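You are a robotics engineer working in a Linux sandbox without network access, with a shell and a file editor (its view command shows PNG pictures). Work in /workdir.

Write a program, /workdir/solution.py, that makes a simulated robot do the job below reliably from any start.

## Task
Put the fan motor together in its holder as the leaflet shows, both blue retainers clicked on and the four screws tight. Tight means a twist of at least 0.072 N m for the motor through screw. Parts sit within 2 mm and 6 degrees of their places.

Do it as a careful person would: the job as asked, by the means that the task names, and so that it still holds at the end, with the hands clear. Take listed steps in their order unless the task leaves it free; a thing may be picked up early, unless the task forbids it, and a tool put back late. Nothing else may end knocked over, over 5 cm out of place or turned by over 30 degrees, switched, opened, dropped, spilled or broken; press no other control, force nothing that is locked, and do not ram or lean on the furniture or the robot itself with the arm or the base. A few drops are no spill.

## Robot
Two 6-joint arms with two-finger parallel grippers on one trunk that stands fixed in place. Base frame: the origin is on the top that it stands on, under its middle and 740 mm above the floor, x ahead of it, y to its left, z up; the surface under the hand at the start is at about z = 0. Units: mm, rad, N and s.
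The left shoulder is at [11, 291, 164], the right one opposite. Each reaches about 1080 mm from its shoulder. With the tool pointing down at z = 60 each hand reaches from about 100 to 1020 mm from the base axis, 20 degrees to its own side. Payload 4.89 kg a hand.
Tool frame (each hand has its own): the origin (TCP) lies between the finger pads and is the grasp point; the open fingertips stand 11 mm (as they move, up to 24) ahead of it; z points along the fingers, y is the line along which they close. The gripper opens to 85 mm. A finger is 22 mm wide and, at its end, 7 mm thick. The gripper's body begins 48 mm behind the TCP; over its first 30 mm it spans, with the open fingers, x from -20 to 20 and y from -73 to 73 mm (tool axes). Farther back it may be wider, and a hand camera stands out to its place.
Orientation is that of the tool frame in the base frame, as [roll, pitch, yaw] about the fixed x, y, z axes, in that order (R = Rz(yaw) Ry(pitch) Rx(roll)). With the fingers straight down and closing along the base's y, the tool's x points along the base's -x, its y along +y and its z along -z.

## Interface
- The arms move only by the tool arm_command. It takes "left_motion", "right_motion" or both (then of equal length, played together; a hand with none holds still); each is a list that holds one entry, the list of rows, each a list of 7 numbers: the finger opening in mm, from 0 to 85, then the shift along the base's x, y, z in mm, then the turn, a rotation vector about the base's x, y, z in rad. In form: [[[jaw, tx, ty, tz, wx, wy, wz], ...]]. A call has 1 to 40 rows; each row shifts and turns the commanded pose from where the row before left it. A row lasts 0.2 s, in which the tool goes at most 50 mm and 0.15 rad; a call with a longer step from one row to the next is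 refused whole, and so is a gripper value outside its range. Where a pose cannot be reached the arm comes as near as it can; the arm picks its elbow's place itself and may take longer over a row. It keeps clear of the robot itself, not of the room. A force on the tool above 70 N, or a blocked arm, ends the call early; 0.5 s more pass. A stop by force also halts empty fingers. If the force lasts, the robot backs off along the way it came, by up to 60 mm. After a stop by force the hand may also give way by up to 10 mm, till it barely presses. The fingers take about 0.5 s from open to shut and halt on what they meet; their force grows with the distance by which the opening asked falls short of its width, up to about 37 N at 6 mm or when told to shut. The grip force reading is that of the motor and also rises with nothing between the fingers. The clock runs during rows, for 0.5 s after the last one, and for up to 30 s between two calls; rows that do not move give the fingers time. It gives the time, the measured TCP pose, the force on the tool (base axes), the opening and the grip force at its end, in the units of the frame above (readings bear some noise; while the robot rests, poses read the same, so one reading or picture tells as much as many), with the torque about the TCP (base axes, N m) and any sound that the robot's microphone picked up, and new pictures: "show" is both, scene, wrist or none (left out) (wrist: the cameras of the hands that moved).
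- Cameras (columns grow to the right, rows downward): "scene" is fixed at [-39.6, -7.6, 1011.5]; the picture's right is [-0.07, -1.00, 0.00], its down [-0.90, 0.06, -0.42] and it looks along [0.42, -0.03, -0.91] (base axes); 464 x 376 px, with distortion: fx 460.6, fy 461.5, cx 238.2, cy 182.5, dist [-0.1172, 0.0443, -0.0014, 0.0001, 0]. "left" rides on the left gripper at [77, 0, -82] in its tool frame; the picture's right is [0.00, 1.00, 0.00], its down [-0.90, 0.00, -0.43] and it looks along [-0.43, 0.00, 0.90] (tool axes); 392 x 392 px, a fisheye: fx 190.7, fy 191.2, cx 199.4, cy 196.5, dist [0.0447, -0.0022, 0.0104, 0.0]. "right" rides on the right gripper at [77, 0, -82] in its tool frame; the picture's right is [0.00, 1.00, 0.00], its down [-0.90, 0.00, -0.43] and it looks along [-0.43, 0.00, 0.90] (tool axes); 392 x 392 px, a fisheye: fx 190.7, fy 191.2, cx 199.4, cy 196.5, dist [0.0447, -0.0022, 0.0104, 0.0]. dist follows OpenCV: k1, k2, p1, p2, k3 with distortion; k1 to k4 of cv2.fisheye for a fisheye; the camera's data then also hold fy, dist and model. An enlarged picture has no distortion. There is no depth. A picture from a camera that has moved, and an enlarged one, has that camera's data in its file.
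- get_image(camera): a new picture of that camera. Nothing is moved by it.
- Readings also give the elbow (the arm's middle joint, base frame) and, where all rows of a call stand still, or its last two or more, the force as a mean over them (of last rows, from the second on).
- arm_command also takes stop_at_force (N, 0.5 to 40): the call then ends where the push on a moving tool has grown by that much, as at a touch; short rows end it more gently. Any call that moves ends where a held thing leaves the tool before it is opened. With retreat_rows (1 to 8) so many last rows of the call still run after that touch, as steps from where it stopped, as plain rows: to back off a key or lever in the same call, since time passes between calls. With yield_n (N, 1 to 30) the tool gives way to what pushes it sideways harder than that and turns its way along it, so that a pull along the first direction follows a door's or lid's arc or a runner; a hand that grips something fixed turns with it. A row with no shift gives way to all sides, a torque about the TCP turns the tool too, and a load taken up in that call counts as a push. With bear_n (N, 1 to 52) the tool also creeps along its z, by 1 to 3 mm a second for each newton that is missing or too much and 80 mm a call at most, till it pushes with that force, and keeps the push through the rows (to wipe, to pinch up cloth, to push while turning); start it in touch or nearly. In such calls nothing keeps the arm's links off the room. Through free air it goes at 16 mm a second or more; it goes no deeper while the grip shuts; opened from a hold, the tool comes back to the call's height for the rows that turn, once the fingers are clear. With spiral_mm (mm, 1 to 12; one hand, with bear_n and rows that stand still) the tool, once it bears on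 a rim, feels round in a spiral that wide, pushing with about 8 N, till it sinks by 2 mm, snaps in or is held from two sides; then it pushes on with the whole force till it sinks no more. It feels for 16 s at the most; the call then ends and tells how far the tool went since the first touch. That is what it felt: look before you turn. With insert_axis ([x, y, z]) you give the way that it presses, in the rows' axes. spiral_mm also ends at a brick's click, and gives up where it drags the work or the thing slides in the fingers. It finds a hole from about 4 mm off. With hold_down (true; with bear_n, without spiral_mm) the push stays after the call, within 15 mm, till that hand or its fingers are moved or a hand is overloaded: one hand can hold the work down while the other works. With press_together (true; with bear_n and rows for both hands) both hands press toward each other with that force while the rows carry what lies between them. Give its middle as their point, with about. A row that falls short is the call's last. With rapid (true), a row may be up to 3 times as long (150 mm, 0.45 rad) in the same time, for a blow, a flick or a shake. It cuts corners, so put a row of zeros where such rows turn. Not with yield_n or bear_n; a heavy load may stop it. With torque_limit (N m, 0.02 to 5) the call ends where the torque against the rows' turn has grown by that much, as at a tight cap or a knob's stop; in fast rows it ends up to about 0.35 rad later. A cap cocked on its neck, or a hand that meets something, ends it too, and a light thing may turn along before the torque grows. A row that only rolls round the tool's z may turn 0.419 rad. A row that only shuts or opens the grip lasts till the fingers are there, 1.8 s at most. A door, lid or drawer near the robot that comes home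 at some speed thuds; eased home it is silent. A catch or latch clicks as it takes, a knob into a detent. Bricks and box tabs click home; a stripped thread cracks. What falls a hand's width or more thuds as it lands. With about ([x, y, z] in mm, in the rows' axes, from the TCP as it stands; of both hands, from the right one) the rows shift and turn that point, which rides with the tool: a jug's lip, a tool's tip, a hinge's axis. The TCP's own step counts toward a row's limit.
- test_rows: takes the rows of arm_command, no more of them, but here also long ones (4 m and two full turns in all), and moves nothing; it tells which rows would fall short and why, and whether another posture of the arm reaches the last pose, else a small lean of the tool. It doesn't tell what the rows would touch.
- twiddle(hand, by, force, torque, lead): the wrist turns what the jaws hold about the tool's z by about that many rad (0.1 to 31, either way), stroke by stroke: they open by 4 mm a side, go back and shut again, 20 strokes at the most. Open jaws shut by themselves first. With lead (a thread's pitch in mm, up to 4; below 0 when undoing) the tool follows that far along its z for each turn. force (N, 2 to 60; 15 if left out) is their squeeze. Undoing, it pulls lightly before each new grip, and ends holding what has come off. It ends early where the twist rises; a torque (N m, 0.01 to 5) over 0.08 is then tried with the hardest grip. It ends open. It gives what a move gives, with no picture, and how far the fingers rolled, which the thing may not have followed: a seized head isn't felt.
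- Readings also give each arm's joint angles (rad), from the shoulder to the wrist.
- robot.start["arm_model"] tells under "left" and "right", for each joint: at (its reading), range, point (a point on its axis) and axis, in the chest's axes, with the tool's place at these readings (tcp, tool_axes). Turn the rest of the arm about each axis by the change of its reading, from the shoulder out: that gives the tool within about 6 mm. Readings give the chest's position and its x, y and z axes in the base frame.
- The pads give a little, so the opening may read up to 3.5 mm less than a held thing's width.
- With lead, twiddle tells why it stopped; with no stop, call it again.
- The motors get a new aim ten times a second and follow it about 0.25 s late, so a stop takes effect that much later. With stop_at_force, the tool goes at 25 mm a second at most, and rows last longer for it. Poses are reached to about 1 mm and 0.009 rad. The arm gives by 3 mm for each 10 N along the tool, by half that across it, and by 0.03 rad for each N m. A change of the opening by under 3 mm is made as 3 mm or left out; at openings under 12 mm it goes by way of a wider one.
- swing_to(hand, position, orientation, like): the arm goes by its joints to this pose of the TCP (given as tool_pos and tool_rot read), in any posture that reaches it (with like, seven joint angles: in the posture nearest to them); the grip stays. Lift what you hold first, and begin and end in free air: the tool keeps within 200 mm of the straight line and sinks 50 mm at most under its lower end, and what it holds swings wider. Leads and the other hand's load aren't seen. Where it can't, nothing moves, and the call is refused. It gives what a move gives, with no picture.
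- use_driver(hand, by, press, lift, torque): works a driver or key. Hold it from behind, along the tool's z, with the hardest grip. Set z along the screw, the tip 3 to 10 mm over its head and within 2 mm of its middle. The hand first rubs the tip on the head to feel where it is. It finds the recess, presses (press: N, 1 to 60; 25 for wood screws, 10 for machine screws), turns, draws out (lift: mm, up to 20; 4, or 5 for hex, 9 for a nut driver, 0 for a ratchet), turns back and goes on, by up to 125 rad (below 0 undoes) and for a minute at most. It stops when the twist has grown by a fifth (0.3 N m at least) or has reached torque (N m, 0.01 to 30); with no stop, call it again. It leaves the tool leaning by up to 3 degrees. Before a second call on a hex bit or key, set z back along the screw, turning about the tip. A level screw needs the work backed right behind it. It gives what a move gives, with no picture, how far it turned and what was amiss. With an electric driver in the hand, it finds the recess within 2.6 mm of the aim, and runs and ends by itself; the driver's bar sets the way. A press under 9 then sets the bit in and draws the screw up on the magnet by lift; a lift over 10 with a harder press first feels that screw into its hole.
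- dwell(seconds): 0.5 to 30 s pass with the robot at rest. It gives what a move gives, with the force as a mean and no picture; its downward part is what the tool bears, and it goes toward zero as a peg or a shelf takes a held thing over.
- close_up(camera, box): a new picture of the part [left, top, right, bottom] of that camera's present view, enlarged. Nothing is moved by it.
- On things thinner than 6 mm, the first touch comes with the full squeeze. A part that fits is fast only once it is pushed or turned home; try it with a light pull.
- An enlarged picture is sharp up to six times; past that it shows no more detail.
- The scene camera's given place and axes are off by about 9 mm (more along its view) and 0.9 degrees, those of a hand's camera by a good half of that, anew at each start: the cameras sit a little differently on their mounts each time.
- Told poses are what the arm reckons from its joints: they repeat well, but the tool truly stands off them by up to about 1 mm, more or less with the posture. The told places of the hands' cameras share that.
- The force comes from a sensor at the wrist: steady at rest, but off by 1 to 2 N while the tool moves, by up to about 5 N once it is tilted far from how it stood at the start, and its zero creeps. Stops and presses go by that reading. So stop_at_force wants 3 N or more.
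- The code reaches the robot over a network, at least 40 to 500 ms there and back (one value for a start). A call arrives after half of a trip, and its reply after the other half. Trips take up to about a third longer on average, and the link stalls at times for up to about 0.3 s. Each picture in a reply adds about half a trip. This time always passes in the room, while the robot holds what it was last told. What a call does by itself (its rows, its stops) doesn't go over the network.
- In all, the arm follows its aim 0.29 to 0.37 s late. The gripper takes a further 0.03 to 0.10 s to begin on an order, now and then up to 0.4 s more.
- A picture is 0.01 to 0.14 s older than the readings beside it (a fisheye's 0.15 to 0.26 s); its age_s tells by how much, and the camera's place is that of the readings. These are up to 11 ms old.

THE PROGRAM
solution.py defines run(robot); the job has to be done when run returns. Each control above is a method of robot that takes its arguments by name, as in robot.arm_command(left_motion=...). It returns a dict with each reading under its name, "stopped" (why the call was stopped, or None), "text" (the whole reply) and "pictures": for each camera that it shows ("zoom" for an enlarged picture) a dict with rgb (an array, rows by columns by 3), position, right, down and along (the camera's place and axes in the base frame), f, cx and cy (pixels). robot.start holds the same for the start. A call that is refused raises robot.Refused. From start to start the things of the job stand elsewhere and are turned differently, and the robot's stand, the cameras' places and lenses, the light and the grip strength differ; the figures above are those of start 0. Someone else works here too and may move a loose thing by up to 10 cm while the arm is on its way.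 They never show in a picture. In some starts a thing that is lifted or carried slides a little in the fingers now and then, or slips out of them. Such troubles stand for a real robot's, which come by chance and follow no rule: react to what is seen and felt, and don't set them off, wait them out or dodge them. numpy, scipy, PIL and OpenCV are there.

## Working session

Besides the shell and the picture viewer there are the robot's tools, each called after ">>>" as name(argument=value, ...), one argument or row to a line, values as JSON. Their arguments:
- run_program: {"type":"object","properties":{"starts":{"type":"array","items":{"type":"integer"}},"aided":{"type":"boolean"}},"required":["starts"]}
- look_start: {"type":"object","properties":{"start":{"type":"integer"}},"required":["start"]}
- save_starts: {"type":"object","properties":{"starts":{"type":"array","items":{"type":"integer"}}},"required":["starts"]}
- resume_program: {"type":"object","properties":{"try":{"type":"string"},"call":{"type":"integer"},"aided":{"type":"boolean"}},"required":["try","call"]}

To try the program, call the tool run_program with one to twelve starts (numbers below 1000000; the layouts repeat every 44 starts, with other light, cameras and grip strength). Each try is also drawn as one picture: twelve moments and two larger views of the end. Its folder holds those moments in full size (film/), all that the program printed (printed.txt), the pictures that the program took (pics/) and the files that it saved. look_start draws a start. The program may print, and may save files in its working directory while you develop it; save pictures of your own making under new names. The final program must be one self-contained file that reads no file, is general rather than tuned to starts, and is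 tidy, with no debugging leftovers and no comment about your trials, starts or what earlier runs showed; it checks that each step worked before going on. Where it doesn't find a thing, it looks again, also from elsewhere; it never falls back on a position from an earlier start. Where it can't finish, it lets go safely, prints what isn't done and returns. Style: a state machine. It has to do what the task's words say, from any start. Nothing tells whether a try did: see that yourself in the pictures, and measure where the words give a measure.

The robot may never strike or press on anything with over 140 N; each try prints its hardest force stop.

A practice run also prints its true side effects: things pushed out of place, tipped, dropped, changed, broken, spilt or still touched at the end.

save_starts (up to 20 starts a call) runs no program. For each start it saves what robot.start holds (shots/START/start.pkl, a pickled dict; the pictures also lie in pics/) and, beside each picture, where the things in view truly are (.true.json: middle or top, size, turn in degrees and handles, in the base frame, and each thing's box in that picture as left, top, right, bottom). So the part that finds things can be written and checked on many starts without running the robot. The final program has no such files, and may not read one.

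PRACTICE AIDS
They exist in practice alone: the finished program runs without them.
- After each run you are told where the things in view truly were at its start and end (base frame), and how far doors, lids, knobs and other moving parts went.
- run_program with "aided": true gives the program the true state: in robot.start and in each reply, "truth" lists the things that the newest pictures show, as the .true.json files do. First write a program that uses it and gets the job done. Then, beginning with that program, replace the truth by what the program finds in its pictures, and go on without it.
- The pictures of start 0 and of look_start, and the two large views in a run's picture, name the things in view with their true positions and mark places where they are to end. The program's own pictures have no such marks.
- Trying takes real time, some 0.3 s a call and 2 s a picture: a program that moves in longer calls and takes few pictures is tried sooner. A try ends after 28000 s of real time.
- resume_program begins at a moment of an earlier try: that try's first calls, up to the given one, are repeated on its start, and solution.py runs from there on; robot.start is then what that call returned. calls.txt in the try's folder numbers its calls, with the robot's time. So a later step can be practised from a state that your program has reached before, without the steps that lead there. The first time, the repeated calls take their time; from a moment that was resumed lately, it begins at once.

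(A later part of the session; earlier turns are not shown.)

```bash
cd /workdir && cat src/e_bench.py
```

```text
# ---------------------------------------------------------------- the bench

@dataclass(eq=False)
class Grasp:
    """The tool's pose round a thing, and the pose that the thing then has in the tool's frame."""
    tool: np.ndarray
    held: np.ndarray
    direct: bool
    hand: Hand = None


def ways_to_take(thing):
    """Grasps with their costs. In those that aren't direct the thing can only be put aside."""
    kind, grip, axis = thing.kind, thing.kind.grip, thing.pose[:3, 2]
    upright = tilt_of(thing.pose) < 0.05
    first = yaw_of(thing.pose) if upright else np.arctan2(axis[1], axis[0])
    tip, closed = fingertip(grip.width), finger_balls(grip.width)
    costs = {} if upright and kind.head else {kind.rests[0][0] + lean: 25 + 10 * abs(lean) for lean in DETOURS}
    costs.update({angle: 2 * n for n, angle in enumerate(grip.angles)})
    for yaw in first + np.arange(0, 2 * PI - 0.01, kind.period or PI / 12):
        ahead, left = turn([0, 0, yaw]).T[:2]
        for angle, height in itertools.product(costs, grip.heights):
            lean = angle - np.arctan2(axis @ ahead, axis[2])
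            if abs(axis @ left) > 0.13 or abs(lean) > 1.1:
                continue
            anchor = apply(thing.pose, [0, 0, height])
            centred = tool_pose(anchor, yaw, lean) @ posed([0, 0, grip.depth - tip])
            floor = anchor[2] - grip.depth if upright else 0.7
            for offset, lift in itertools.product((0, 4, -4, 7, -7), (0, 0.35 * grip.depth)):
                tool = shifted(centred, -offset * centred[:3, 0])
                tool = shifted(tool, (max(floor - lowest(carried(closed, tool)), 0) + lift) * UP)
                x, _, z = (anchor - tool[:3, 3]) @ tool[:3, :3]
                bite = (tip - z) / grip.depth
                if abs(x) < 9 and bite > 0.35:
                    held = posed([x, 0, z], 0, angle - PI) @ posed([0, 0, -height])
                    cost = costs[angle] + 0.8 * abs(x) + 12 * (1 - bite) + 1.5 * grip.heights.index(height)
                    yield cost + 20 * abs(axis @ left), Grasp(tool, held, angle in grip.angles)


DETOURS = np.radians([0, 15, -15, 30, -30, 45, -45])
PARKS = [(440, 310, 340), (560, 390, 420), (600, 130, 450)]
# Rounds of looking at the table: the hand (1: left, -1: right), its x and y, and its yaw.
ROUNDS = [[(1, 400, 285, 0.0), (-1, 400, -285, 0.0), (-1, 400, 0, 0.0)],
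          [(1, 350, 330, 0.6), (1, 350, 60, -0.6), (-1, 350, -330, -0.6), (-1, 350, -60, 0.6)],
          [(1, 440, 240, -1.6), (1, 300, 40, 1.6), (-1, 440, -240, 1.6), (-1, 300, -40, -1.6)]]
TILES = grid([-250, -75, 100], [-95, 95])
CELLS = grid([-50, 50], [-50, 50])


def alike(pose, other, distance):
    return norm((pose - other)[:3, 3]) < distance and norm((pose - other)[:3, :3]) < 0.1


class Bench:
    """Both hands and all that is known of the table."""

    def __init__(self, robot):
        self.hands = {1: Hand(robot, "left"), -1: Hand(robot, "right")}
        self.things = [Thing(PEDESTAL, np.eye(4))]    # what stands or lies about
        self.stack = []                               # what has been put in its place
        self.ghosts = []                              # what wasn't there at a closer look
        self.refused = []                             # grasps that could not be made
        self.tiles = {}                               # the pictures of each round

    def known(self, kind):
        return [thing for thing in self.things if thing.kind is kind]

    @property
    def obstacles(self):
        return self.things + self.stack

    def ceiling(self, point):
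        """The height of what stands near point."""
        column = np.linspace(at(point, 0), at(point, 200), 21)
        return max([thing.top for thing in self.obstacles
                    if thing.kind is not LEAFLET and thing.distance(column).min() < 45], default=0)

    # -- moving

    def routes(self, hand, goal):
        """Lists of corners that lead up, across and down to goal, clear of all that is known."""
        start = hand.pose
        for bow in (0, 90, 180):
            for lift in range(0, 330, 25):
                level = max(start[2, 3], goal[2, 3]) + lift
                up, over = (shifted(pose, (level - pose[2, 3]) * UP) for pose in (start, goal))
                x, y, z, yaw, lean = (hand.coordinates(up) + hand.coordinates(over)) / 2
                across = [up, tool_pose([x + bow, y, z], yaw, lean), over]
                balls = hand.sweep(hand.path(across, 20))
                if balls is not None and lowest(balls) > 50 and gap(balls, self.obstacles) > 10:
                    yield across + [goal]
                    break

    def make_way(self, hand, poses):
        """Sees that the other arm is clear of this one at the poses; returns whether it is."""
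        other, mine = self.hands[-hand.outward], hand.sweep(poses)
        if mine is None:
            return False
        if apart(mine, other.sweep([other.pose], anyhow=True)) > 30:
            return True
        parks = [tool_pose([x, other.outward * y, z], 0) for x, y, z in PARKS]
        rooms = [min(apart(mine, other.sweep([park])), 40) for park in parks]
        room, park = max(rooms), parks[np.argmax(rooms)]
        if room < 0 or norm((park - other.pose)[:3, 3]) < 10:
            return room >= 0
        for corners in self.routes(other, park):
            theirs = other.sweep(other.path(corners, 50))
            if (theirs is not None and apart(theirs, hand.sweep([hand.pose], anyhow=True)) > 0
                    and not other.objection(corners)):
                other.move(*corners)
                return True
        return False

    def travel(self, hand, goal, depth=0.0):
        """Takes the hand to goal if it can get there and sink by depth; returns whether it did."""
        bottom = shifted(goal, -depth * UP)
        column = hand.sweep([goal, shifted(goal, 40 * UP), shifted(goal, 80 * UP)])
        if column is None or gap(column, self.obstacles) < 3 or not self.make_way(hand, [goal, bottom]):
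            return False
        for corners in self.routes(hand, goal):
            whole = corners + [bottom]
            objection = hand.objection(whole) if self.make_way(hand, hand.path(whole, 50)) else "the other arm"
            if not objection:
                hand.move(*corners)
                return True
            if "no clear posture" in objection:
                break
        return False

    def effort(self, hand, tool):
        """The hand's effort at the pose, without bound where its links come close to something."""
        effort = hand.effort(tool)
        return effort if effort < np.inf and gap(hand.posture(tool).links, self.obstacles) > 28 else np.inf

    def park(self, hand):
        return any(self.travel(hand, tool_pose([x, hand.outward * y, z], 0)) for x, y, z in PARKS)

    # -- finding things

    def missing(self, wanted):
        return [kind for kind in dict.fromkeys(wanted) if len(self.known(kind)) < wanted.count(kind)]

    def credible(self, thing, picture):
        """Whether the thing is neither inside nor behind another, and no known ghost."""
        sight = np.linspace([*thing.middle, 0], [*picture.eye, 0], 120)
        sight[0, 3] = 0.6 * min(thing.kind.radius, 12)
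        ghosts = [ghost for ghost in self.ghosts if ghost.kind is thing.kind]
        return gap(sight, self.obstacles) > 0 and gap(sight[:1], ghosts) > 0

    def add(self, thing):
        self.things.append(thing)
        if thing.kind is DRIVER_STAND:
            self.things.append(Thing(DRIVER, thing.pose @ posed([0, 0, 6], -PI / 2)))
        if thing.kind is SCREW_BLOCK:
            self.things += [Thing(SCREW, thing.pose @ posed(place)) for place in SCREW_PLACES]

    def recognise(self, tiles, wanted):
        """Adds what the tiles (picture, centre) show of the wanted things, usual rests first."""
        for usual, kind in itertools.product((True, False), [HOLDER, *FIXTURES, *LOOSE]):
            rests = kind.rests[:kind.usual] if usual else kind.rests[kind.usual:]
            if kind in self.missing(wanted) and rests:
                found = [(thing, picture) for picture, centre in tiles for cell in CELLS
                         for thing in spot(picture, kind, centre + cell, 50, rests, 1 + (kind.span < 25))]
                for thing, picture in sorted(found, key=lambda pair: -pair[0].score):
                    if thing.score > 0.38 and kind in self.missing(wanted) and self.credible(thing, picture):
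                        self.add(thing)

    def search(self, wanted):
        """Looks over the table, from ever new places, till all wanted things are known."""
        for n, posts in enumerate(ROUNDS):
            if not self.missing(wanted):
                return
            if n not in self.tiles:
                self.tiles[n] = []
                for side, x, y, yaw in posts:
                    hand = self.hands[side]
                    hand.jaw = 0.0
                    if self.travel(hand, tool_pose([x, y, 350], yaw)):
                        self.tiles[n] += [(hand.look(at(c, 0), 150), c) for c in TILES + (x, y)]
            for picture, _ in self.tiles[n]:
                picture.correct()
            self.recognise(self.tiles[n], wanted)
        self.ghosts = []

    def find_leaflet(self):
        """It stands up at the far side, where a camera or a wrist could meet it."""
        for hand, y in itertools.product(self.hands.values(), (0, 100)):
            hand.jaw = 0.0
            if not self.known(LEAFLET) and self.travel(hand, tool_pose([380, y * hand.outward, 400], 0)):
                picture = hand.look([520, 0, 40], 380)
                found = [thing for cell in grid(range(470, 721, 60), range(-240, 241, 60))
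                         for thing in spot(picture, LEAFLET, cell, 30, LEAFLET.rests)]
                self.things += sorted((t for t in found if t.score > 0.4), key=lambda t: -t.score)[:1]

    def calibrate(self, pictures, height):
        """Each hand adds three views of the holder to its pictures and fits its camera to them."""
        holder, poses = self.known(HOLDER)[0], []
        for hand in self.hands.values():
            hand.jaw, hand.shift = 85.0, np.zeros(3)
            above = at(holder.middle, height)
            heading = hand.posture(tool_pose(above, 0)).heading
            for roll in (-2 * PI / 3, 0, 2 * PI / 3):
                if self.travel(hand, tool_pose(above, heading + roll)):
                    pictures[hand].append(hand.look(holder.middle, 90))
            if len(pictures[hand]) < 3:
                raise Trouble(f"the {hand.side} hand can't look at the holder from all sides")
            poses.append(hand.calibrate(pictures[hand], holder.pose))
        holder.pose = poses[1]
        self.hands[1].shift = at((poses[1] - poses[0])[:2, 3], 0)

    def view(self, hand, thing, height):
        """Two pictures of the thing from different sides, with the hand at height."""
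        pictures, (x, y, _, yaw, _) = [], hand.coordinates(hand.pose)
        shape = thing.kind.head or thing.kind.shape
        point = apply(thing.pose, shape.middle)
        for swing in (0, 1, -1, 2, 0.5, -0.5):
            if len(pictures) < 2 and self.travel(hand, tool_pose(at(point, height), yaw + swing * PI / 2)):
                pictures.append(hand.look(point, np.linalg.norm(shape.edges[:, :3] - shape.middle, axis=1).max() + 9))
        if len(pictures) < 2:
            raise Trouble(f"the {thing.kind.name} can't be looked at from two sides")
        return pictures

    def examine(self, hand, thing, afresh):
        """Corrects the thing's pose by a close look; forgets the thing if it isn't there."""
        kind = thing.kind
        stands = kind.head and tilt_of(thing.pose) < 0.05
        point = apply(thing.pose, kind.head.middle) if stands else thing.middle
        picture = hand.look(point, (3 * kind.radius if stands else kind.span) + 12)
        found = [measure([picture], kind, thing.pose, 8, looseness(kind, thing.pose))]
        if afresh and not stands:
            found += spot(picture, kind, thing.middle, 10, kind.rests)
        best = max(found, key=lambda t: t.score + 0.1 * (tilt_of(t.pose) < 0.05))
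        if best.score < 0.4:
            self.things.remove(thing)
            self.ghosts.append(thing)
            raise Trouble(f"the {kind.name} is no longer where it was seen")
        thing.pose = best.pose
        if afresh and tilt_of(thing.pose) > 0.05:
            for side in (70, -70):
                if self.travel(hand, shifted(hand.pose, side * hand.pose[:3, 1])):
                    pictures = [picture, hand.look(point, kind.span + 12)]
                    thing.pose, _ = fit(pictures, kind.shape, thing.pose, (3, 3, 3, 0.15, 0.15, 0.15), 4.0)
                    break

    # -- taking and leaving things

    def grasps(self, thing):
        """The grasps that keep clear of the other things, best first."""
        grip, order = thing.kind.grip, itertools.count()
        near = [other for other in self.obstacles if other is not thing and other.distance(thing.middle) < 350]
        balls = np.vstack([gripper_balls(grip.width + grip.spare), finger_balls(grip.width)])
        heap = [(cost, next(order), grasp) for cost, grasp in ways_to_take(thing)]
        heapq.heapify(heap)
        while heap:
            cost, _, grasp = heapq.heappop(heap)
            if grasp.hand:
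                yield grasp
                continue
            column = np.vstack([carried(balls, shifted(grasp.tool, z * UP)) for z in (0, 10, 25, 45, 70)])
            room = min(gap(column, near), lowest(column) + 12, 12)
            for hand in self.hands.values():
                effort = self.effort(hand, grasp.tool) if room > 0.5 else np.inf
                if effort < np.inf:
                    total = cost + effort + 30 / (1 + room) - 30 / 13
                    heapq.heappush(heap, (total, next(order), replace(grasp, hand=hand)))

    def approach(self, thing):
        """Brings a hand above the best grasp that it can reach, and returns that."""
        grip = thing.kind.grip
        for grasp in self.grasps(thing):
            hand = grasp.hand
            if not any(other.hand is hand and alike(other.tool, grasp.tool, 12) for other in self.refused):
                height = max(thing.top + 25, 60) - lowest(carried(finger_balls(grip.width), grasp.tool))
                hand.jaw = min(grip.width + grip.spare, 85)
                if self.travel(hand, shifted(grasp.tool, height * UP), height):
                    return grasp
                self.refused.append(grasp)
        raise Trouble(f"neither hand can get at the {thing.kind.name}")

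    def aim_at(self, thing):
        """Approaches and examines the thing till the hand stands right above its grasp."""
        grasp = self.approach(thing)
        for afresh in (True, False, False):
            before = grasp
            self.examine(grasp.hand, thing, afresh)
            grasp = self.approach(thing)
            if grasp.hand is before.hand and alike(grasp.tool, before.tool, 5):
                break
        return grasp

    def take(self, thing, grasp):
        hand, kind, grip = grasp.hand, thing.kind, thing.kind.grip
        hover, goal = hand.pose[2, 3], grasp.tool[:3, 3]
        above = goal + (grip.depth + 6) * UP
        self.refused.append(grasp)
        if hand.feel(above - hand.pose[:3, 3], 5, 5):
            raise Trouble(f"the fingers met something above the {kind.name}")
        hand.settle(above, tolerance=0.7)
        on_table = lowest(carried(finger_balls(grip.width), grasp.tool)) < 1.5
        if hand.feel(goal - 2.5 * on_table * UP - hand.pose[:3, 3], 4, 0.8 if on_table else 1.5):
            if hand.pose[2, 3] > goal[2] + 2:
                raise Trouble(f"the fingers met something at the {kind.name}")
            hand.slide(0.7 * UP)
        self.refused = []
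        hand.grip(grip.squeeze)
        if abs(hand.opening - grip.width + 0.8) > 2.8:
            raise Trouble(f"the fingers did not close on the {kind.name}")
        miss = (goal - hand.pose[:3, 3]) @ grasp.tool[:3, :3]
        hand.load = Thing(kind, shifted(grasp.held, miss * [1, 0, 1]))
        self.things.remove(thing)
        self.tiles = {}
        hand.slide((hover - hand.pose[2, 3]) * UP, 10)
        hand.check_load()

    def bring(self, hand, poses, height):
        """Brings the held thing to height above that of the poses which suits the arm best."""
        def tool_for(pose):
            return shifted(pose, (height - pose[2, 3]) * UP) @ inverse(hand.load.pose)

        efforts = [self.effort(hand, pose @ inverse(hand.load.pose)) for pose in poses]
        for pose in (poses[n] for n in np.argsort(efforts) if efforts[n] < np.inf):
            if self.travel(hand, tool_for(pose), height - pose[2, 3]):
                hand.check_load()
                hand.move(tool_for(pose))
                return pose
        raise Trouble(f"the {hand.load.kind.name} can't be brought to its place")

    def lower(self, hand, entry, home):
        """Feels the held thing's foot down from entry to home, trying round about where it sticks."""
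        foot, height = hand.load.pose[:3, 3], entry[2] + 2.5
        hand.settle(at(entry, hand.foot[2]), foot, 1.0)
        if hand.feel(at(entry, height + 2) - hand.foot, 5, 4):
            height = hand.foot[2] + 2.5
        offset, centre, deepest, around = np.zeros(3), np.zeros(3), np.inf, iter(())
        while offset is not None:
            share = np.clip((entry[2] - height) / (entry[2] - home[2]), 0, 1)
            hand.settle(at(entry + share * (home - entry), height) + centre + offset, foot)
            hand.feel(home + centre + offset - 1.5 * UP - hand.foot, 5, 1.3)
            if hand.foot[2] < home[2] + 1.8:
                return
            if hand.foot[2] < deepest - 2:
                centre, deepest, around = centre + offset, hand.foot[2], iter(AROUND)
            height, offset = hand.foot[2] + 2.5, next(around, None)
            hand.slide(2.5 * UP)
        raise Trouble(f"the {hand.load.kind.name} does not go into its place")

    def let_go(self, hand):
        """Opens the fingers and lifts them clear."""
        thing = Thing(hand.load.kind, hand.pose @ hand.load.pose)
        hand.load = None
        hand.grip(thing.kind.grip.width + thing.kind.grip.spare)
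        hand.slide((max(self.ceiling(thing.middle), thing.top) + 20 - hand.tips) * UP)

    def put_aside(self, hand):
        """Sets the held thing down on a free spot, in its usual rest."""
        kind = hand.load.kind
        tilt, z = kind.rests[0]
        spots = grid(range(160, 461, 20), range(-260, 261, 20), [0])
        spots = spots[[min(norm((spot - h.base)[:2]) for h in self.hands.values()) > 290 for spot in spots]]
        lying = [posed([0, 0, z], yaw, tilt) for yaw in np.arange(8) * PI / 4]
        poses = [shifted(pose, at(spot - Thing(kind, pose).middle, 0)) for spot in spots for pose in lying]
        axes = np.array([apply(pose, np.linspace([0, 0, 0], kind.height * UP, 7)) for pose in poses])
        rooms = np.min([thing.distance(axes).min(1) for thing in self.obstacles], 0) - kind.radius
        costs = np.linalg.norm(axes[:, 3] - hand.foot, axis=1) / 50 - np.minimum(rooms, 50)
        handy = (poses[n] for n in np.argsort(costs)[:150] if rooms[n] > 10
                 and self.effort(hand, poses[n] @ inverse(hand.load.pose)) < 10
                 and any(grasp.direct for grasp in itertools.islice(self.grasps(Thing(kind, poses[n])), 1)))
        pose = self.bring(hand, list(itertools.islice(handy, 6)), z + 55)
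        self.lower(hand, pose[:3, 3] + 5 * UP, pose[:3, 3])
        self.let_go(hand)
        self.things.append(Thing(kind, pose))


AROUND = [radius * np.array([np.cos(a), np.sin(a), 0])
          for radius, n in ((1.1, 6), (2.2, 10)) for a in np.arange(n) * 2 * PI / n]
```

```bash
cd /workdir && cat src/f_job.py; cat dev/tail.py dev/lab.py lg
```

```text
# ---------------------------------------------------------------- the job

@dataclass
class Step:
    """A part, the thing on whose axis it goes, the height of its foot when home and where it first
    meets the others, how far it is left to slide down by itself, and the hole that it goes into."""
    kind: Kind
    on: Kind
    foot: float
    entry: float
    slide: float = 0.0
    hole: tuple = (0.0, 0.0)


STEPS = [
    Step(REAR_SHIELD, HOLDER, 30, 35),
    Step(BUSH, REAR_SHIELD, 40, 45),
    Step(FELT, REAR_SHIELD, 40, 52),
    Step(RETAINER, REAR_SHIELD, 46, 49),
    Step(WASHER, REAR_SHIELD, 54.5, 57),
    Step(STATOR, REAR_SHIELD, 49, 60),
    Step(ROTOR, REAR_SHIELD, 8, 58),
    Step(SLEEVE, REAR_SHIELD, 81, 164, slide=10),
    Step(WASHER, REAR_SHIELD, 91, 164, slide=4),
    Step(FRONT_SHIELD, STATOR, 76, 144),
    *(Step(SCREW, FRONT_SHIELD, 57, 100.3, hole=hole) for hole in HOLES),
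    Step(DRIVER, DRIVER_STAND, 6, 70),
    Step(BUSH, FRONT_SHIELD, 106, 164),
    Step(FELT, FRONT_SHIELD, 106, 118),
    Step(RETAINER, FRONT_SHIELD, 112, 157),
]
SHAFT_ENTRY = 140    # a part that meets the others higher than this goes over the shaft
TIGHT_HEAD = 104     # the height of a screw's head when it is driven home
TORQUE = 0.1
PATIENCE = 8         # troubles borne within one step

State = Enum("State", "SURVEY FIND PICK PUT_ASIDE TIGHTEN PLACE CLICK CONFIRM RECOVER FINISH")


class Job:
    """The state machine: each state is a method that does its work and returns the next state."""

    def __init__(self, robot):
        self.robot, self.bench = robot, Bench(robot)
        self.hand = self.bench.hands[-1]    # the one that worked last
        self.done, self.troubles, self.surveyed = 0, 0, False
        self.shaft_top, self.tight = None, []

    def run(self):
        state = State.SURVEY
        while state:
            try:
                state = getattr(self, state.name.lower())()
            except (Trouble, self.robot.Refused) as trouble:
                print(f"{state.name.lower()}: {trouble}")
                self.troubles += 1
                state = State.RECOVER if self.troubles < PATIENCE else State.FINISH

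    @property
    def step(self):
        return STEPS[self.done]

    @property
    def wanted(self):
        return FIXTURES + [step.kind for step in STEPS[self.done:]]

    def fitted(self, kind):
        return [thing for thing in self.bench.obstacles if thing.kind is kind][-1]

    @property
    def home(self):
        """The pose in which the present step's part is to end."""
        base = self.fitted(self.step.on).pose
        return posed(at(apply(base, [*self.step.hole, 0]), self.step.foot), yaw_of(base))

    def sight(self, kind, pose):
        """The part near pose in the stack, measured from two sides."""
        height = max(self.bench.ceiling(pose[:3, 3]), Thing(kind, pose).top) + 45
        pictures = self.bench.view(self.hand, Thing(kind, pose), height)
        return measure(pictures, kind, pose, 1.5 + 0.03 * kind.height,
                       (1.5, 1.5, 2, 0.02, 0.02, 0.03 * bool(kind.period)))

    def survey(self):
        bench = self.bench
        bench.search([HOLDER])
        if not bench.known(HOLDER):
            raise Trouble("the holder is nowhere to be seen")
        pictures = {hand: [] for hand in bench.hands.values()}
        bench.calibrate(pictures, 240)
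        bench.find_leaflet()
        bench.search(self.wanted)
        bench.calibrate(pictures, 115)
        self.surveyed = True
        return State.FIND

    def find(self):
        if self.done == len(STEPS):
            return State.FINISH
        kind = self.step.kind
        if kind in self.bench.missing(self.wanted):
            self.bench.search(self.wanted)
        if not self.bench.known(kind):
            raise Trouble(f"no {kind.name} is to be seen")
        if self.step.entry > SHAFT_ENTRY:
            rotor = self.sight(ROTOR, posed(at(self.home[:3, 3], 8)))
            self.shaft_top = apply(rotor.pose, [0, 0, ROTOR.height])
        return State.PICK

    def pick(self):
        bench = self.bench
        thing = min(bench.known(self.step.kind), key=lambda thing: norm(thing.middle - self.home[:3, 3]))
        grasp = bench.aim_at(thing)
        self.hand = grasp.hand
        bench.take(thing, grasp)
        if not grasp.direct:
            return State.PUT_ASIDE
        return State.TIGHTEN if thing.kind is DRIVER else State.PLACE

    def put_aside(self):
        self.bench.put_aside(self.hand)
        return State.PICK

    def tighten(self):
        bench, hand = self.bench, self.hand
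        screws = [thing for thing in bench.stack if thing.kind is SCREW and thing not in self.tight]
        if not screws:
            return State.PLACE
        head, height = apply(screws[0].pose, [0, 0, SCREW.height]), bench.ceiling(screws[0].middle) + 15
        bench.bring(hand, [posed(head, hand.coordinates(hand.pose)[3])], height)
        tip = hand.load.pose[:3, 3]
        if hand.feel(head + 9 * UP - hand.foot, 5, 5):
            raise Trouble("the driver met something above the screw")
        hand.settle(head + 6 * UP, tip)
        stopped = hand.note(self.robot.use_driver(hand=hand.side, by=100, press=10, lift=4, torque=TORQUE))
        depth = hand.foot[2]
        hand.slide((height - depth) * UP, 10)
        if "twist" not in stopped or depth > TIGHT_HEAD + 1:
            raise Trouble(f"the screw did not come tight: {stopped}")
        self.tight.append(screws[0])
        return State.TIGHTEN

    def place(self):
        bench, hand, step, home = self.bench, self.hand, self.step, self.home
        if step.kind is SCREW:
            yaws = np.arctan2(step.hole[1], step.hole[0]) + PI + np.array([0, 0.3, -0.3])
        else:
            yaws = {DRIVER: [-PI / 2], ROTOR: np.arange(8) * PI / 4}.get(step.kind, np.arange(4) * PI / 2)
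        end = home[:3, 3] + step.slide * UP
        bench.bring(hand, [posed(end, yaw_of(home) + yaw) for yaw in yaws], bench.ceiling(end) + 15)
        bench.lower(hand, at(self.shaft_top if step.entry > SHAFT_ENTRY else end, step.entry), end)
        bench.let_go(hand)
        return State.CLICK if step.kind is RETAINER else State.CONFIRM

    def click(self):
        """Presses on the retainer's collar with the fingers a little apart, the shaft between them."""
        hand, top = self.hand, self.home[:3, 3] + RETAINER.height * UP
        hover, hand.heard = hand.pose[2, 3], ""
        hand.grip(12)
        tips = [0, 0, fingertip(hand.opening)]
        hand.settle(at(top, hand.tips), tips)
        if hand.feel(top + 4 * UP - apply(hand.pose, tips), 5, 4):
            raise Trouble("the fingers met something above the retainer")
        hand.settle(top + 3 * UP, tips)
        if not hand.feel(-6 * UP, 5, 1):
            raise Trouble("the fingers did not meet the retainer")
        for force in (15, 25, 35, 45, 52):
            if "snap" not in hand.heard:
                hand.play(hand.still(6), bear_n=force)
        hand.slide((hover - hand.pose[2, 3]) * UP)
        if "snap" not in hand.heard:
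            raise Trouble("the retainer did not click")
        return State.CONFIRM

    def confirm(self):
        kind, home = self.step.kind, self.home
        if kind is DRIVER:
            home = home @ posed(0.0, -PI / 2)
        thing = self.sight(kind, home)
        miss = thing.middle - Thing(kind, home).middle
        if thing.score < 0.25 or norm(miss[:2]) > 2 + 0.03 * kind.height or abs(miss[2]) > 2:
            raise Trouble(f"the {kind.name} does not sit in its place")
        self.bench.stack.append(thing)
        self.done, self.troubles = self.done + 1, 0
        return State.FIND

    def recover(self):
        bench = self.bench
        bench.tiles = {}
        for hand in bench.hands.values():
            if hand.tips < 200:
                hand.slide((200 - hand.tips) * UP)
        if not self.surveyed:
            return State.SURVEY
        if self.hand.load:
            return State.FINISH
        return State.FIND

    def finish(self):
        for step in STEPS[self.done:]:
            print(f"not done: {step.kind.name}")
        for hand in self.bench.hands.values():
            self.bench.park(hand)


def run(robot):
    Job(robot).run()


# ======================================================== development only
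import pickle as _pickle, time as _time, traceback as _tb, sys as _sys
np.set_printoptions(precision=2, suppress=True, linewidth=220)
_LOG = open('log.txt', 'w'); _META = []; _N = [0]; _JOB = [None]; _TRUTH = {}; _CLOCK = [0.0]
_NAME = {'rear end shield': REAR_SHIELD, 'wound stator': STATOR, 'front end shield': FRONT_SHIELD, 'motor rotor': ROTOR, 'black spacer sleeve': SLEEVE,
         'oil felt ring': FELT, 'bronze bush': BUSH, 'red thrust washer': WASHER, 'blue bearing retainer': RETAINER, 'motor through screw': SCREW}
def log(*a): print('%4d %6.1f' % (_N[0], _CLOCK[0]), *a, file=_LOG, flush=True)
def _show(t):
    p = t.pose
    return '%s foot %s mid %s yaw %.1f tilt %.1f sc %.2f' % (t.kind.name, p[:3, 3], t.middle, np.degrees(yaw_of(p)), np.degrees(tilt_of(p)), t.score)
def _true(kind, point):
    c = [t for t in _TRUTH.get('now', []) if _NAME.get(t['name']) is kind or (kind is DRIVER and 'driver' in t['name'])]
    if not c: return ''
    t = min(c, key=lambda t: norm(np.subtract(t['centre'], point)))
    return '| TRUE %s yaw %s tilt %s z %s d=%s' % (t['centre'], t.get('yaw'), t.get('tilt'), t.get('foot_top_z'), np.subtract(point, t['centre']))
class _Robot:
    def __init__(s, r): s._r = r; s.start = r.start; s.Refused = r.Refused
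    def __getattr__(s, name):
        f = getattr(s._r, name)
        def call(**k):
            _N[0] += 1
            try: r = f(**k)
            except s.Refused as e:
                log('  REFUSED', name, e); raise
            _CLOCK[0] = r.get('clock', _CLOCK[0])
            if name == 'close_up': _TRUTH['now'] = r.get('truth', [])
            elif name == 'test_rows':
                if 'short' in r['text']: log('  test', r['text'][:5], r['text'].split('(')[1][:150])
            else:
                side = k.get('hand') or ('left' if 'left_motion' in k else 'right')
                why = (r['stopped'] or '').replace('the force on the tool changed by as much as was asked', 'TOUCH').split('; the commanded')[0].split('): ', 1)[-1]
                log('   .', name[:3], side[0], len(k.get(side + '_motion', [[]])[0]), {a: b for a, b in k.items() if 'motion' not in a} or '', np.array(r[side + '_tool_pos']), 'F', np.array(r[side + '_ft_force']),
                    'w', r[side + '_gripper_width'], 'g', r[side + '_grip_force'], why, r.get('heard') or '', r.get('turned') or '')
                if name == 'use_driver': log('   text', [l for l in r['text'].split('\n') if not any(q in l for q in ('tool_', '_force', 'torque:', 'gripper_w', 'joint', 'elbow', 'chest', 'clock'))])
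            return r
        return call
def _wrap(owner, name, after=None, before=None):
    f = getattr(owner, name)
    def g(*a, **k):
        if before: before(*a, **k)
        try: r = f(*a, **k)
        except Trouble as e:
            if after and name in ('check_load',): after(None, *a, **k)
            raise
        if after: after(r, *a, **k)
        return r
    setattr(owner, name, g)
def _look(p, h, point, radius):
    _META.append(dict(n=_N[0], side=h.side, told=h.told, opening=h.opening, mount=h.mount, bias=h.bias, shift=h.shift, point=np.array(point), radius=radius, who=_sys._getframe(2).f_code.co_name,
                      load=h.load and (h.load.kind.name, h.load.pose), truth=_TRUTH['now'], step=_JOB[0].done))
    _pickle.dump(_META, open('meta.pkl', 'wb'))
_wrap(Hand, 'look', _look)
_wrap(Hand, 'calibrate', lambda r, h, *a: log('calibrated', h.side, h.mount[:3, 3], Rotation.from_matrix(h.mount[:3, :3]).as_rotvec() * 1000, 'bias', h.bias, 'holder', r[:2, 3], np.degrees(yaw_of(r))))
def _load(r, h):
    t = Thing(h.load.kind, h.pose @ h.load.pose, h.load.score)
    log('load', h.side, 'in tool', h.load.pose[:3, 3], _show(t), _true(t.kind, t.middle))
_wrap(Hand, 'check_load', _load, lambda h: log('  nominal', h.load.pose[:3, 3]))
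_wrap(Bench, 'add', lambda r, b, t: log('found', _show(t)))
_wrap(Bench, 'find_leaflet', lambda r, b: log('leaflet', [_show(t) for t in b.known(LEAFLET)]))
_wrap(Bench, 'examine', lambda r, b, h, t, a: log('examined', _show(t), _true(t.kind, t.middle)))
_wrap(Bench, 'approach', lambda r, b, t: log('grasp', r.hand.side, r.tool[:3, 3], np.degrees(yaw_and_lean(r.tool)), 'held', r.held[:3, 3], '' if r.direct else 'INDIRECT'))
_wrap(Bench, 'lower', lambda r, b, h, e, home: log('lowered foot', h.foot, 'home', home))
_wrap(Job, 'sight', lambda r, j, k, p: log('sighted', _show(r), 'miss', r.middle - Thing(k, p).middle, _true(k, r.middle)))
_measure = measure
def measure(pictures, kind, *a):
    t = _measure(pictures, kind, *a)
    log('  measure', kind.name, '%.2f' % t.score, 'tint', pictures[0].tint(kind.shape, t.pose))
    return t
for _s in State:
    def _b(j, _s=_s):
        log('== STATE', _s.name, j.done, STEPS[j.done].kind.name if j.done < len(STEPS) else '', 'cpu %.0f' % _time.process_time())
        _pickle.dump(dict(state=_s.name, done=j.done, hand=j.hand.outward, things=[(t.kind.name, t.pose) for t in j.bench.things], stack=[(t.kind.name, t.pose) for t in j.bench.stack]), open('state_%d.pkl' % _N[0], 'wb'))
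    _wrap(Job, _s.name.lower(), None, _b)
_print = print
def print(*a, **k):
    _print(*a, **k)
    if 'file' not in k: log('PRINT', *a)
def run(robot):
    job = _JOB[0] = Job(_Robot(robot))
    try: job.run()
    except Exception:
        log(_tb.format_exc()); raise
    log('END done', job.done, 'cpu %.0f' % _time.process_time())
import glob,pickle,sys,time,os,json
for f in sorted(glob.glob('/workdir/src/[a-z]_*.py')):
    exec(compile(open(f).read(),f,'exec'))
np.set_printoptions(precision=2,suppress=True,linewidth=200)
KINDS={k.name:k for k in [HOLDER,LEAFLET,PEDESTAL,DRIVER,*FIXTURES,*LOOSE]}
NAME={'rear end shield':REAR_SHIELD,'wound stator':STATOR,'front end shield':FRONT_SHIELD,'motor rotor':ROTOR,'black spacer sleeve':SLEEVE,'oil felt ring':FELT,'bronze bush':BUSH,'red thrust washer':WASHER,'blue bearing retainer':RETAINER,'motor through screw':SCREW}
class FakeHand:
    def __init__(s,**k): s.__dict__.update(k)
_M={}
def meta(d):
    if d not in _M: _M[d]=pickle.load(open(f'/workdir/runs/{d}/meta.pkl','rb'))
    return _M[d]
def pic(d,m,final=True):
    """m: meta entry or call number"""
    M=meta(d)
    if not isinstance(m,dict): m=[q for q in M if q['n']==m][0]
    fs=sorted(glob.glob(f'/workdir/runs/{d}/pics/*_zoom.json'),key=lambda f:int(os.path.basename(f).split('_')[0]))
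    b=fs[len(fs)-len(M)+[q['n'] for q in M].index(m['n'])][:-5]
    data=json.load(open(b+'.json'));data['rgb']=cv2.imread(b+'.png')[...,::-1]
    c=[q for q in M if q['side']==m['side']][-1] if final else m
    p=Picture(data,FakeHand(told=m['told'],opening=m['opening'],mount=c['mount'],bias=c['bias'],shift=c['shift']));p.m=m
    return p
def state(d,n):
    fs=sorted((int(f.split('_')[-1][:-4]),f) for f in glob.glob(f'/workdir/runs/{d}/state_*.pkl'))
    s=pickle.load(open([f for k,f in fs if k<=n][-1],'rb'))
    for k in ('things','stack'): s[k]=[Thing(KINDS[a],b) for a,b in s[k]]
    return s
def draw(v,shape=None,pose=None,k=2,im=None,col=(0,255,0)):
    if im is None: im=cv2.resize(np.uint8(v.rgb),None,fx=k,fy=k,interpolation=cv2.INTER_CUBIC)
    if shape is not None:
        P=apply(pose,shape.outline(pose,v.eye)[:,:3]);ok=v.shows(P)
        for u,o in zip(v.project(P),ok):
            if abs(u).max()<1e4: cv2.circle(im,(int(round((u[0]+.5)*k-.5)),int(round((u[1]+.5)*k-.5))),1 if k>1 else 0,col if o else (255,0,255),-1)
    return im
def sheet(ims,cols,out='/workdir/t.png'):
    h=max(i.shape[0] for i in ims);w=max(i.shape[1] for i in ims);rows=(len(ims)+cols-1)//cols
    o=np.zeros((h*rows,w*cols,3),np.uint8)
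    for k,i in enumerate(ims): o[k//cols*h:k//cols*h+i.shape[0],k%cols*w:k%cols*w+i.shape[1]]=i
    cv2.imwrite(out,o[...,::-1])
def show(t):
    p=t.pose;a=p[:3,2];return '%s foot %s mid %s yaw %.1f tilt %.1f az %.0f sc %.2f'%(t.kind.name,p[:3,3],t.middle,np.degrees(yaw_of(p)),np.degrees(tilt_of(p)),np.degrees(np.arctan2(a[1],a[0])),t.score)
#!/bin/sh
# lg run from to [all]
if [ -n "$4" ]; then awk -v a=$2 -v b=$3 '$1>=a && $1<=b' /workdir/runs/$1/log.txt | cut -c1-${W:-190}
else awk -v a=$2 -v b=$3 '$1>=a && $1<=b' /workdir/runs/$1/log.txt | grep -v "   \. \|  test \|nominal\|not done" | cut -c1-${W:-190}; fi
```

```bash
cd /workdir; ls runs | tail -12; W=170 ./lg 022_start0 0 200 2>/dev/null | head -120; ls runs/022*
```

```text
020_start4
020_start5
020_start6
020_start7
020_start8
020_start9
021_start0
021_start1
022_start0
022_start1
022_start2
022_start3
   0    0.0 == STATE SURVEY 0 rear end shield cpu 0
  24   22.9 found holder foot [320.28 -28.4    0.  ] mid [320.28 -28.4   17.5 ] yaw -0.1 tilt 0.0 sc 0.53
  35   55.6 calibrated left [-2.41  1.34 -3.87] [2.13 1.65 2.54] bias [ 0.5  -1.02  0.  ] holder [319.9  -25.45] 0.018434867866698065
  46   82.9 calibrated right [-1.13 -3.68 10.13] [1.68 5.76 5.79] bias [-0.12  0.1   0.  ] holder [320.37 -25.34] 0.05209994775648118
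  51   96.5 leaflet ['leaflet foot [530.28 -41.6    0.  ] mid [623.2  -41.32 132.7 ] yaw 0.2 tilt 35.0 sc 0.66']
  51   96.5 found driver stand foot [ 420.28 -386.13    0.  ] mid [ 420.28 -386.13   35.  ] yaw 0.1 tilt 0.0 sc 0.50
  51   96.5 found screw block foot [ 410.37 -236.07    0.  ] mid [ 410.37 -236.07   16.  ] yaw 0.0 tilt 0.0 sc 0.96
  51   96.5 found rotor stand foot [405.65 219.05   0.  ] mid [405.65 219.05  20.  ] yaw 0.0 tilt 0.0 sc 0.73
  51   96.5 found batten foot [ 305.43 -311.01    0.  ] mid [ 305.43 -311.01    4.5 ] yaw 0.0 tilt 0.0 sc 0.92
  51   96.5 found stator foot [262.38 199.23   0.  ] mid [262.38 199.23  21.  ] yaw 82.6 tilt 0.0 sc 0.91
  51   96.5 found front end shield foot [437.5   92.27   0.  ] mid [437.5   92.27  17.5 ] yaw 31.5 tilt 0.0 sc 0.79
  51   96.5 found rear end shield foot [160.68  -7.09   0.  ] mid [160.68  -7.09  17.  ] yaw 9.9 tilt 0.0 sc 0.70
  51   96.5 found rotor foot [420.5  215.34  27.19] mid [343.86 224.2   15.67] yaw -6.7 tilt 98.5 sc 0.41
  51   96.5 found retainer foot [ 382.99 -116.81    0.  ] mid [ 382.99 -116.81    5.5 ] yaw 0.0 tilt 0.0 sc 0.63
  51   96.5 found retainer foot [ 157.23 -301.91    0.  ] mid [ 157.23 -301.91    5.5 ] yaw 0.0 tilt 0.0 sc 0.62
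  51   96.5 found felt ring foot [230.17 -64.75   0.  ] mid [230.17 -64.75   5.  ] yaw 0.0 tilt 0.0 sc 0.86
  51   96.5 found felt ring foot [267.74  90.05   0.  ] mid [267.74  90.05   5.  ] yaw 0.0 tilt 0.0 sc 0.86
  51   96.5 found washer foot [ 315.39 -349.71    0.  ] mid [ 315.39 -349.71    2.  ] yaw 0.0 tilt 0.0 sc 0.91
  51   96.5 found washer foot [ 183.74 -194.98    0.  ] mid [ 183.74 -194.98    2.  ] yaw 0.0 tilt 0.0 sc 0.88
  51   96.5 found bush foot [448.33 -21.86   0.  ] mid [448.33 -21.86   6.  ] yaw 0.0 tilt 0.0 sc 0.87
  51   96.5 found bush foot [ 166.07 -143.27    0.  ] mid [ 166.07 -143.27    6.  ] yaw 0.0 tilt 0.0 sc 0.82
  51   96.5 found sleeve foot [ 234.77 -221.47    0.  ] mid [ 234.77 -221.47    5.  ] yaw 0.0 tilt 0.0 sc 0.63
  60  142.3 calibrated left [-3.42  2.29 -3.95] [5.05 4.96 2.5 ] bias [ 0.5  -1.02  0.  ] holder [319.87 -25.34] 0.07942849282131094
  71  170.6 calibrated right [-1.66 -2.69  9.89] [4.72 7.35 6.87] bias [-0.12  0.1   0.  ] holder [320.39 -25.32] 0.027841411101123585
  71  170.6 == STATE FIND 0 rear end shield cpu 23
  71  170.6 == STATE PICK 0 rear end shield cpu 23
  73  175.6 grasp right [160.68  -7.09  30.29] [-170.06    0.  ] held [ 0.    0.   30.29] 
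  74  175.6   measure rear end shield 0.66 tint [ 0.18  0.14 -0.79]
  74  175.6 examined rear end shield foot [159.98  -6.31   0.  ] mid [159.98  -6.31  17.  ] yaw 10.0 tilt 0.0 sc 0.70 | TRUE [160.0, -6.0, 17.0] yaw 100.0 tilt 0 z [0.0, 
  76  179.8 grasp right [159.98  -6.31  30.29] [-170.    0.] held [ 0.    0.   30.29] 
  83  193.2 load right in tool [ 0.51  0.32 31.55] rear end shield foot [160.15  -7.07  52.45] mid [160.2   -7.16  69.45] yaw -170.1 tilt 0.3 sc 0.74 | TRUE [160.0, -7.0,
  83  193.2 == STATE PLACE 0 rear end shield cpu 23
  86  198.0 load right in tool [ 0.41  0.17 31.61] rear end shield foot [320.73 -25.32  49.89] mid [320.61 -25.2   66.89] yaw -179.7 tilt 0.6 sc 0.73 | TRUE [321.0, -25.0
  90  206.4 lowered foot [320.34 -25.12  30.09] home [320.39 -25.32  30.  ]
  92  210.4 == STATE CONFIRM 0 rear end shield cpu 23
  99  226.1   measure rear end shield 0.64 tint [ 0.   -0.01 -0.13]
  99  226.1 sighted rear end shield foot [320.64 -25.1   30.24] mid [320.55 -25.1   47.24] yaw 0.3 tilt 0.3 sc 0.64 miss [0.16 0.22 0.24] | TRUE [320.0, -25.0, 47.0] yaw 
  99  226.1 == STATE FIND 1 bush cpu 23
  99  226.1 == STATE PICK 1 bush cpu 23
 101  230.8 grasp right [448.33 -21.86  30.78] [-90.   0.] held [ 0.    0.   30.78] 
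 102  230.8   measure bush 0.86 tint [ 0.55  0.84 -0.82]
 102  230.8 examined bush foot [448.08 -21.31   0.  ] mid [448.08 -21.31   6.  ] yaw 0.0 tilt 0.0 sc 0.87 | TRUE [448.0, -21.0, 6.0] yaw 33.0 tilt 0 z [0.0, 12.0] d=[ 0.0
 104  235.1 grasp right [448.08 -21.31  30.78] [-90.   0.] held [ 0.    0.   30.78] 
 109  245.1 load right in tool [-0.49  0.21 30.75] bush foot [448.12 -21.4   53.95] mid [448.1  -21.42  59.95] yaw -90.3 tilt 0.3 sc 0.84 | TRUE [448.0, -21.0, 60.0] yaw 
 109  245.1 == STATE PLACE 1 bush cpu 24
 112  249.7 load right in tool [-0.34  0.81 30.7 ] bush foot [321.56 -25.18  79.1 ] mid [321.55 -25.21  85.1 ] yaw -89.8 tilt 0.3 sc 0.79 | TRUE [321.0, -25.0, 85.0] yaw 
 119  264.1 lowered foot [320.1 -25.1  40. ] home [320.64 -25.1   40.  ]
 121  267.8 == STATE CONFIRM 1 bush cpu 24
 127  277.7   measure bush 0.75 tint [ 0.43  0.66 -0.77]
 127  277.7 sighted bush foot [319.54 -25.07  40.34] mid [319.58 -25.07  46.34] yaw 0.3 tilt 0.4 sc 0.75 miss [-1.06  0.03  0.34] | TRUE [319.0, -25.0, 46.0] yaw 33.0 til
 127  277.7 == STATE FIND 2 felt ring cpu 24
 127  277.7 == STATE PICK 2 felt ring cpu 24
 129  282.2 grasp right [230.17 -64.75  30.33] [-0.  0.] held [ 0.    0.   30.33] 
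 130  282.2   measure felt ring 0.83 tint [0.23 0.44 0.09]
 130  282.2 examined felt ring foot [229.94 -63.62   0.  ] mid [229.94 -63.62   5.  ] yaw 0.0 tilt 0.0 sc 0.86 | TRUE [229.0, -64.0, 5.0] yaw -110.0 tilt 0 z [0.0, 10.0] 
 132  286.6 grasp right [229.94 -63.62  30.33] [-0.  0.] held [ 0.    0.   30.33] 
 137  296.6 load right in tool [ 0.12  0.25 31.26] felt ring foot [229.84 -63.8   52.24] mid [229.82 -63.79  57.24] yaw 0.1 tilt 0.3 sc 0.74 | TRUE [229.0, -64.0, 57.0] y
 137  296.6 == STATE PLACE 2 felt ring cpu 24
 140  301.0 load right in tool [-0.34  0.1  31.27] felt ring foot [320.68 -24.85  79.23] mid [320.69 -24.86  84.23] yaw 0.1 tilt 0.2 sc 0.80 | TRUE [320.0, -25.0, 84.0] y
 145  312.7 lowered foot [320.88 -24.45  39.13] home [320.64 -25.1   40.  ]
 147  316.3 == STATE CONFIRM 2 felt ring cpu 24
 153  326.0   measure felt ring 0.72 tint [ 0.1   0.31 -0.49]
 153  326.0 sighted felt ring foot [319.96 -24.89  40.3 ] mid [319.95 -24.91  45.3 ] yaw 0.3 tilt 0.3 sc 0.72 miss [-0.69  0.18  0.3 ] | TRUE [320.0, -25.0, 45.0] yaw -11
 153  326.0 == STATE FIND 3 retainer cpu 24
 153  326.0 == STATE PICK 3 retainer cpu 24
 155  330.8 grasp right [ 382.99 -116.81   26.73] [90.  0.] held [ 0.    0.   26.73] 
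 156  330.8   measure retainer 0.82 tint [-0.26 -0.28 -0.82]
 156  330.8 examined retainer foot [ 382.58 -115.74    0.  ] mid [ 382.58 -115.74    5.5 ] yaw 0.0 tilt 0.0 sc 0.63 | TRUE [382.0, -115.0, 5.0] yaw -115.0 tilt 0 z [0.0, 
 158  335.2 grasp right [ 382.58 -115.74   26.73] [90.  0.] held [ 0.    0.   26.73] 
 163  345.5 load right in tool [-0.25  0.27 26.98] retainer foot [ 382.33 -115.65   55.92] mid [ 382.36 -115.65   61.42] yaw 89.9 tilt 0.3 sc 0.73 | TRUE [382.0, -115.0, 
 163  345.5 == STATE PLACE 3 retainer cpu 25
 166  350.1 load right in tool [-0.03 -0.   27.07] retainer foot [320.55 -25.72  79.63] mid [320.55 -25.73  85.13] yaw 90.4 tilt 0.1 sc 0.70 | TRUE [320.0, -25.0, 85.0] y
 174  365.2 lowered foot [320.25 -24.82  45.93] home [320.64 -25.1   46.  ]
 176  369.0 == STATE CLICK 3 retainer cpu 25
 191  396.9 == STATE CONFIRM 3 retainer cpu 25
 197  406.8   measure retainer 0.77 tint [-0.02 -0.01 -0.03]
 197  406.8 sighted retainer foot [320.12 -25.05  44.99] mid [320.09 -25.01  50.49] yaw 0.3 tilt 0.5 sc 0.77 miss [-0.55  0.08 -1.01] | TRUE [320.0, -25.0, 51.0] yaw -115
 197  406.8 == STATE FIND 4 washer cpu 25
 197  406.8 == STATE PICK 4 washer cpu 25
 199  412.4 grasp right [ 183.74 -194.98   24.95] [165.   0.] held [ 0.    0.   24.95] 
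 200  412.4   measure washer 0.90 tint [ 0.96  0.12 -1.16]
 200  412.4 examined washer foot [ 183.11 -193.64    0.  ] mid [ 183.11 -193.64    2.  ] yaw 0.0 tilt 0.0 sc 0.88 | TRUE [183.0, -193.0, 2.0] yaw -98.0 tilt 0 z [0.0, 4.0
runs/022_start0:
calls.txt
film
film.png
log.txt
meta.pkl
pics
printed.txt
solution.py
state_0.pkl
state_109.pkl
state_121.pkl
state_127.pkl
state_137.pkl
state_147.pkl
state_153.pkl
state_163.pkl
state_176.pkl
state_191.pkl
state_197.pkl
state_208.pkl
state_221.pkl
state_228.pkl
state_238.pkl
state_264.pkl
state_271.pkl
state_278.pkl
state_279.pkl
state_305.pkl
state_322.pkl
state_335.pkl
state_343.pkl
state_350.pkl
state_360.pkl
state_376.pkl
state_382.pkl
state_388.pkl
state_400.pkl
state_410.pkl
state_416.pkl
state_423.pkl
state_435.pkl
state_446.pkl
state_452.pkl
state_464.pkl
state_474.pkl
state_480.pkl
state_490.pkl
state_501.pkl
state_507.pkl
state_517.pkl
state_530.pkl
state_536.pkl
state_547.pkl
state_556.pkl
state_562.pkl
state_573.pkl
state_582.pkl
state_594.pkl
state_606.pkl
state_618.pkl
state_633.pkl
state_639.pkl
state_645.pkl
state_656.pkl
state_667.pkl
state_673.pkl
state_685.pkl
state_694.pkl
state_700.pkl
state_707.pkl
state_71.pkl
state_718.pkl
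state_729.pkl
state_740.pkl
state_83.pkl
state_833.pkl
state_834.pkl
state_92.pkl
state_99.pkl

runs/022_start1:
calls.txt
film
film.png
log.txt
meta.pkl
pics
printed.txt
solution.py
state_0.pkl
state_107.pkl
state_116.pkl
state_122.pkl
state_132.pkl
state_141.pkl
state_148.pkl
state_158.pkl
state_170.pkl
state_183.pkl
state_189.pkl
state_200.pkl
state_209.pkl
state_220.pkl
state_229.pkl
state_235.pkl
state_237.pkl
state_238.pkl
state_240.pkl
state_241.pkl
state_243.pkl
state_244.pkl
state_246.pkl
state_247.pkl
state_249.pkl
state_250.pkl
state_252.pkl
state_253.pkl
state_255.pkl
state_256.pkl
state_258.pkl
state_71.pkl
state_81.pkl
state_91.pkl
state_97.pkl

runs/022_start2:
calls.txt
film
film.png
log.txt
meta.pkl
pics
printed.txt
solution.py
state_0.pkl
state_35.pkl
state_44.pkl
state_53.pkl
state_62.pkl
state_71.pkl
state_80.pkl
state_89.pkl
state_98.pkl

runs/022_start3:
calls.txt
film
film.png
log.txt
meta.pkl
pics
printed.txt
solution.py
state_0.pkl
state_71.pkl
state_73.pkl
state_74.pkl
state_76.pkl
state_77.pkl
state_79.pkl
state_81.pkl
state_83.pkl
state_85.pkl
state_87.pkl
state_89.pkl
```

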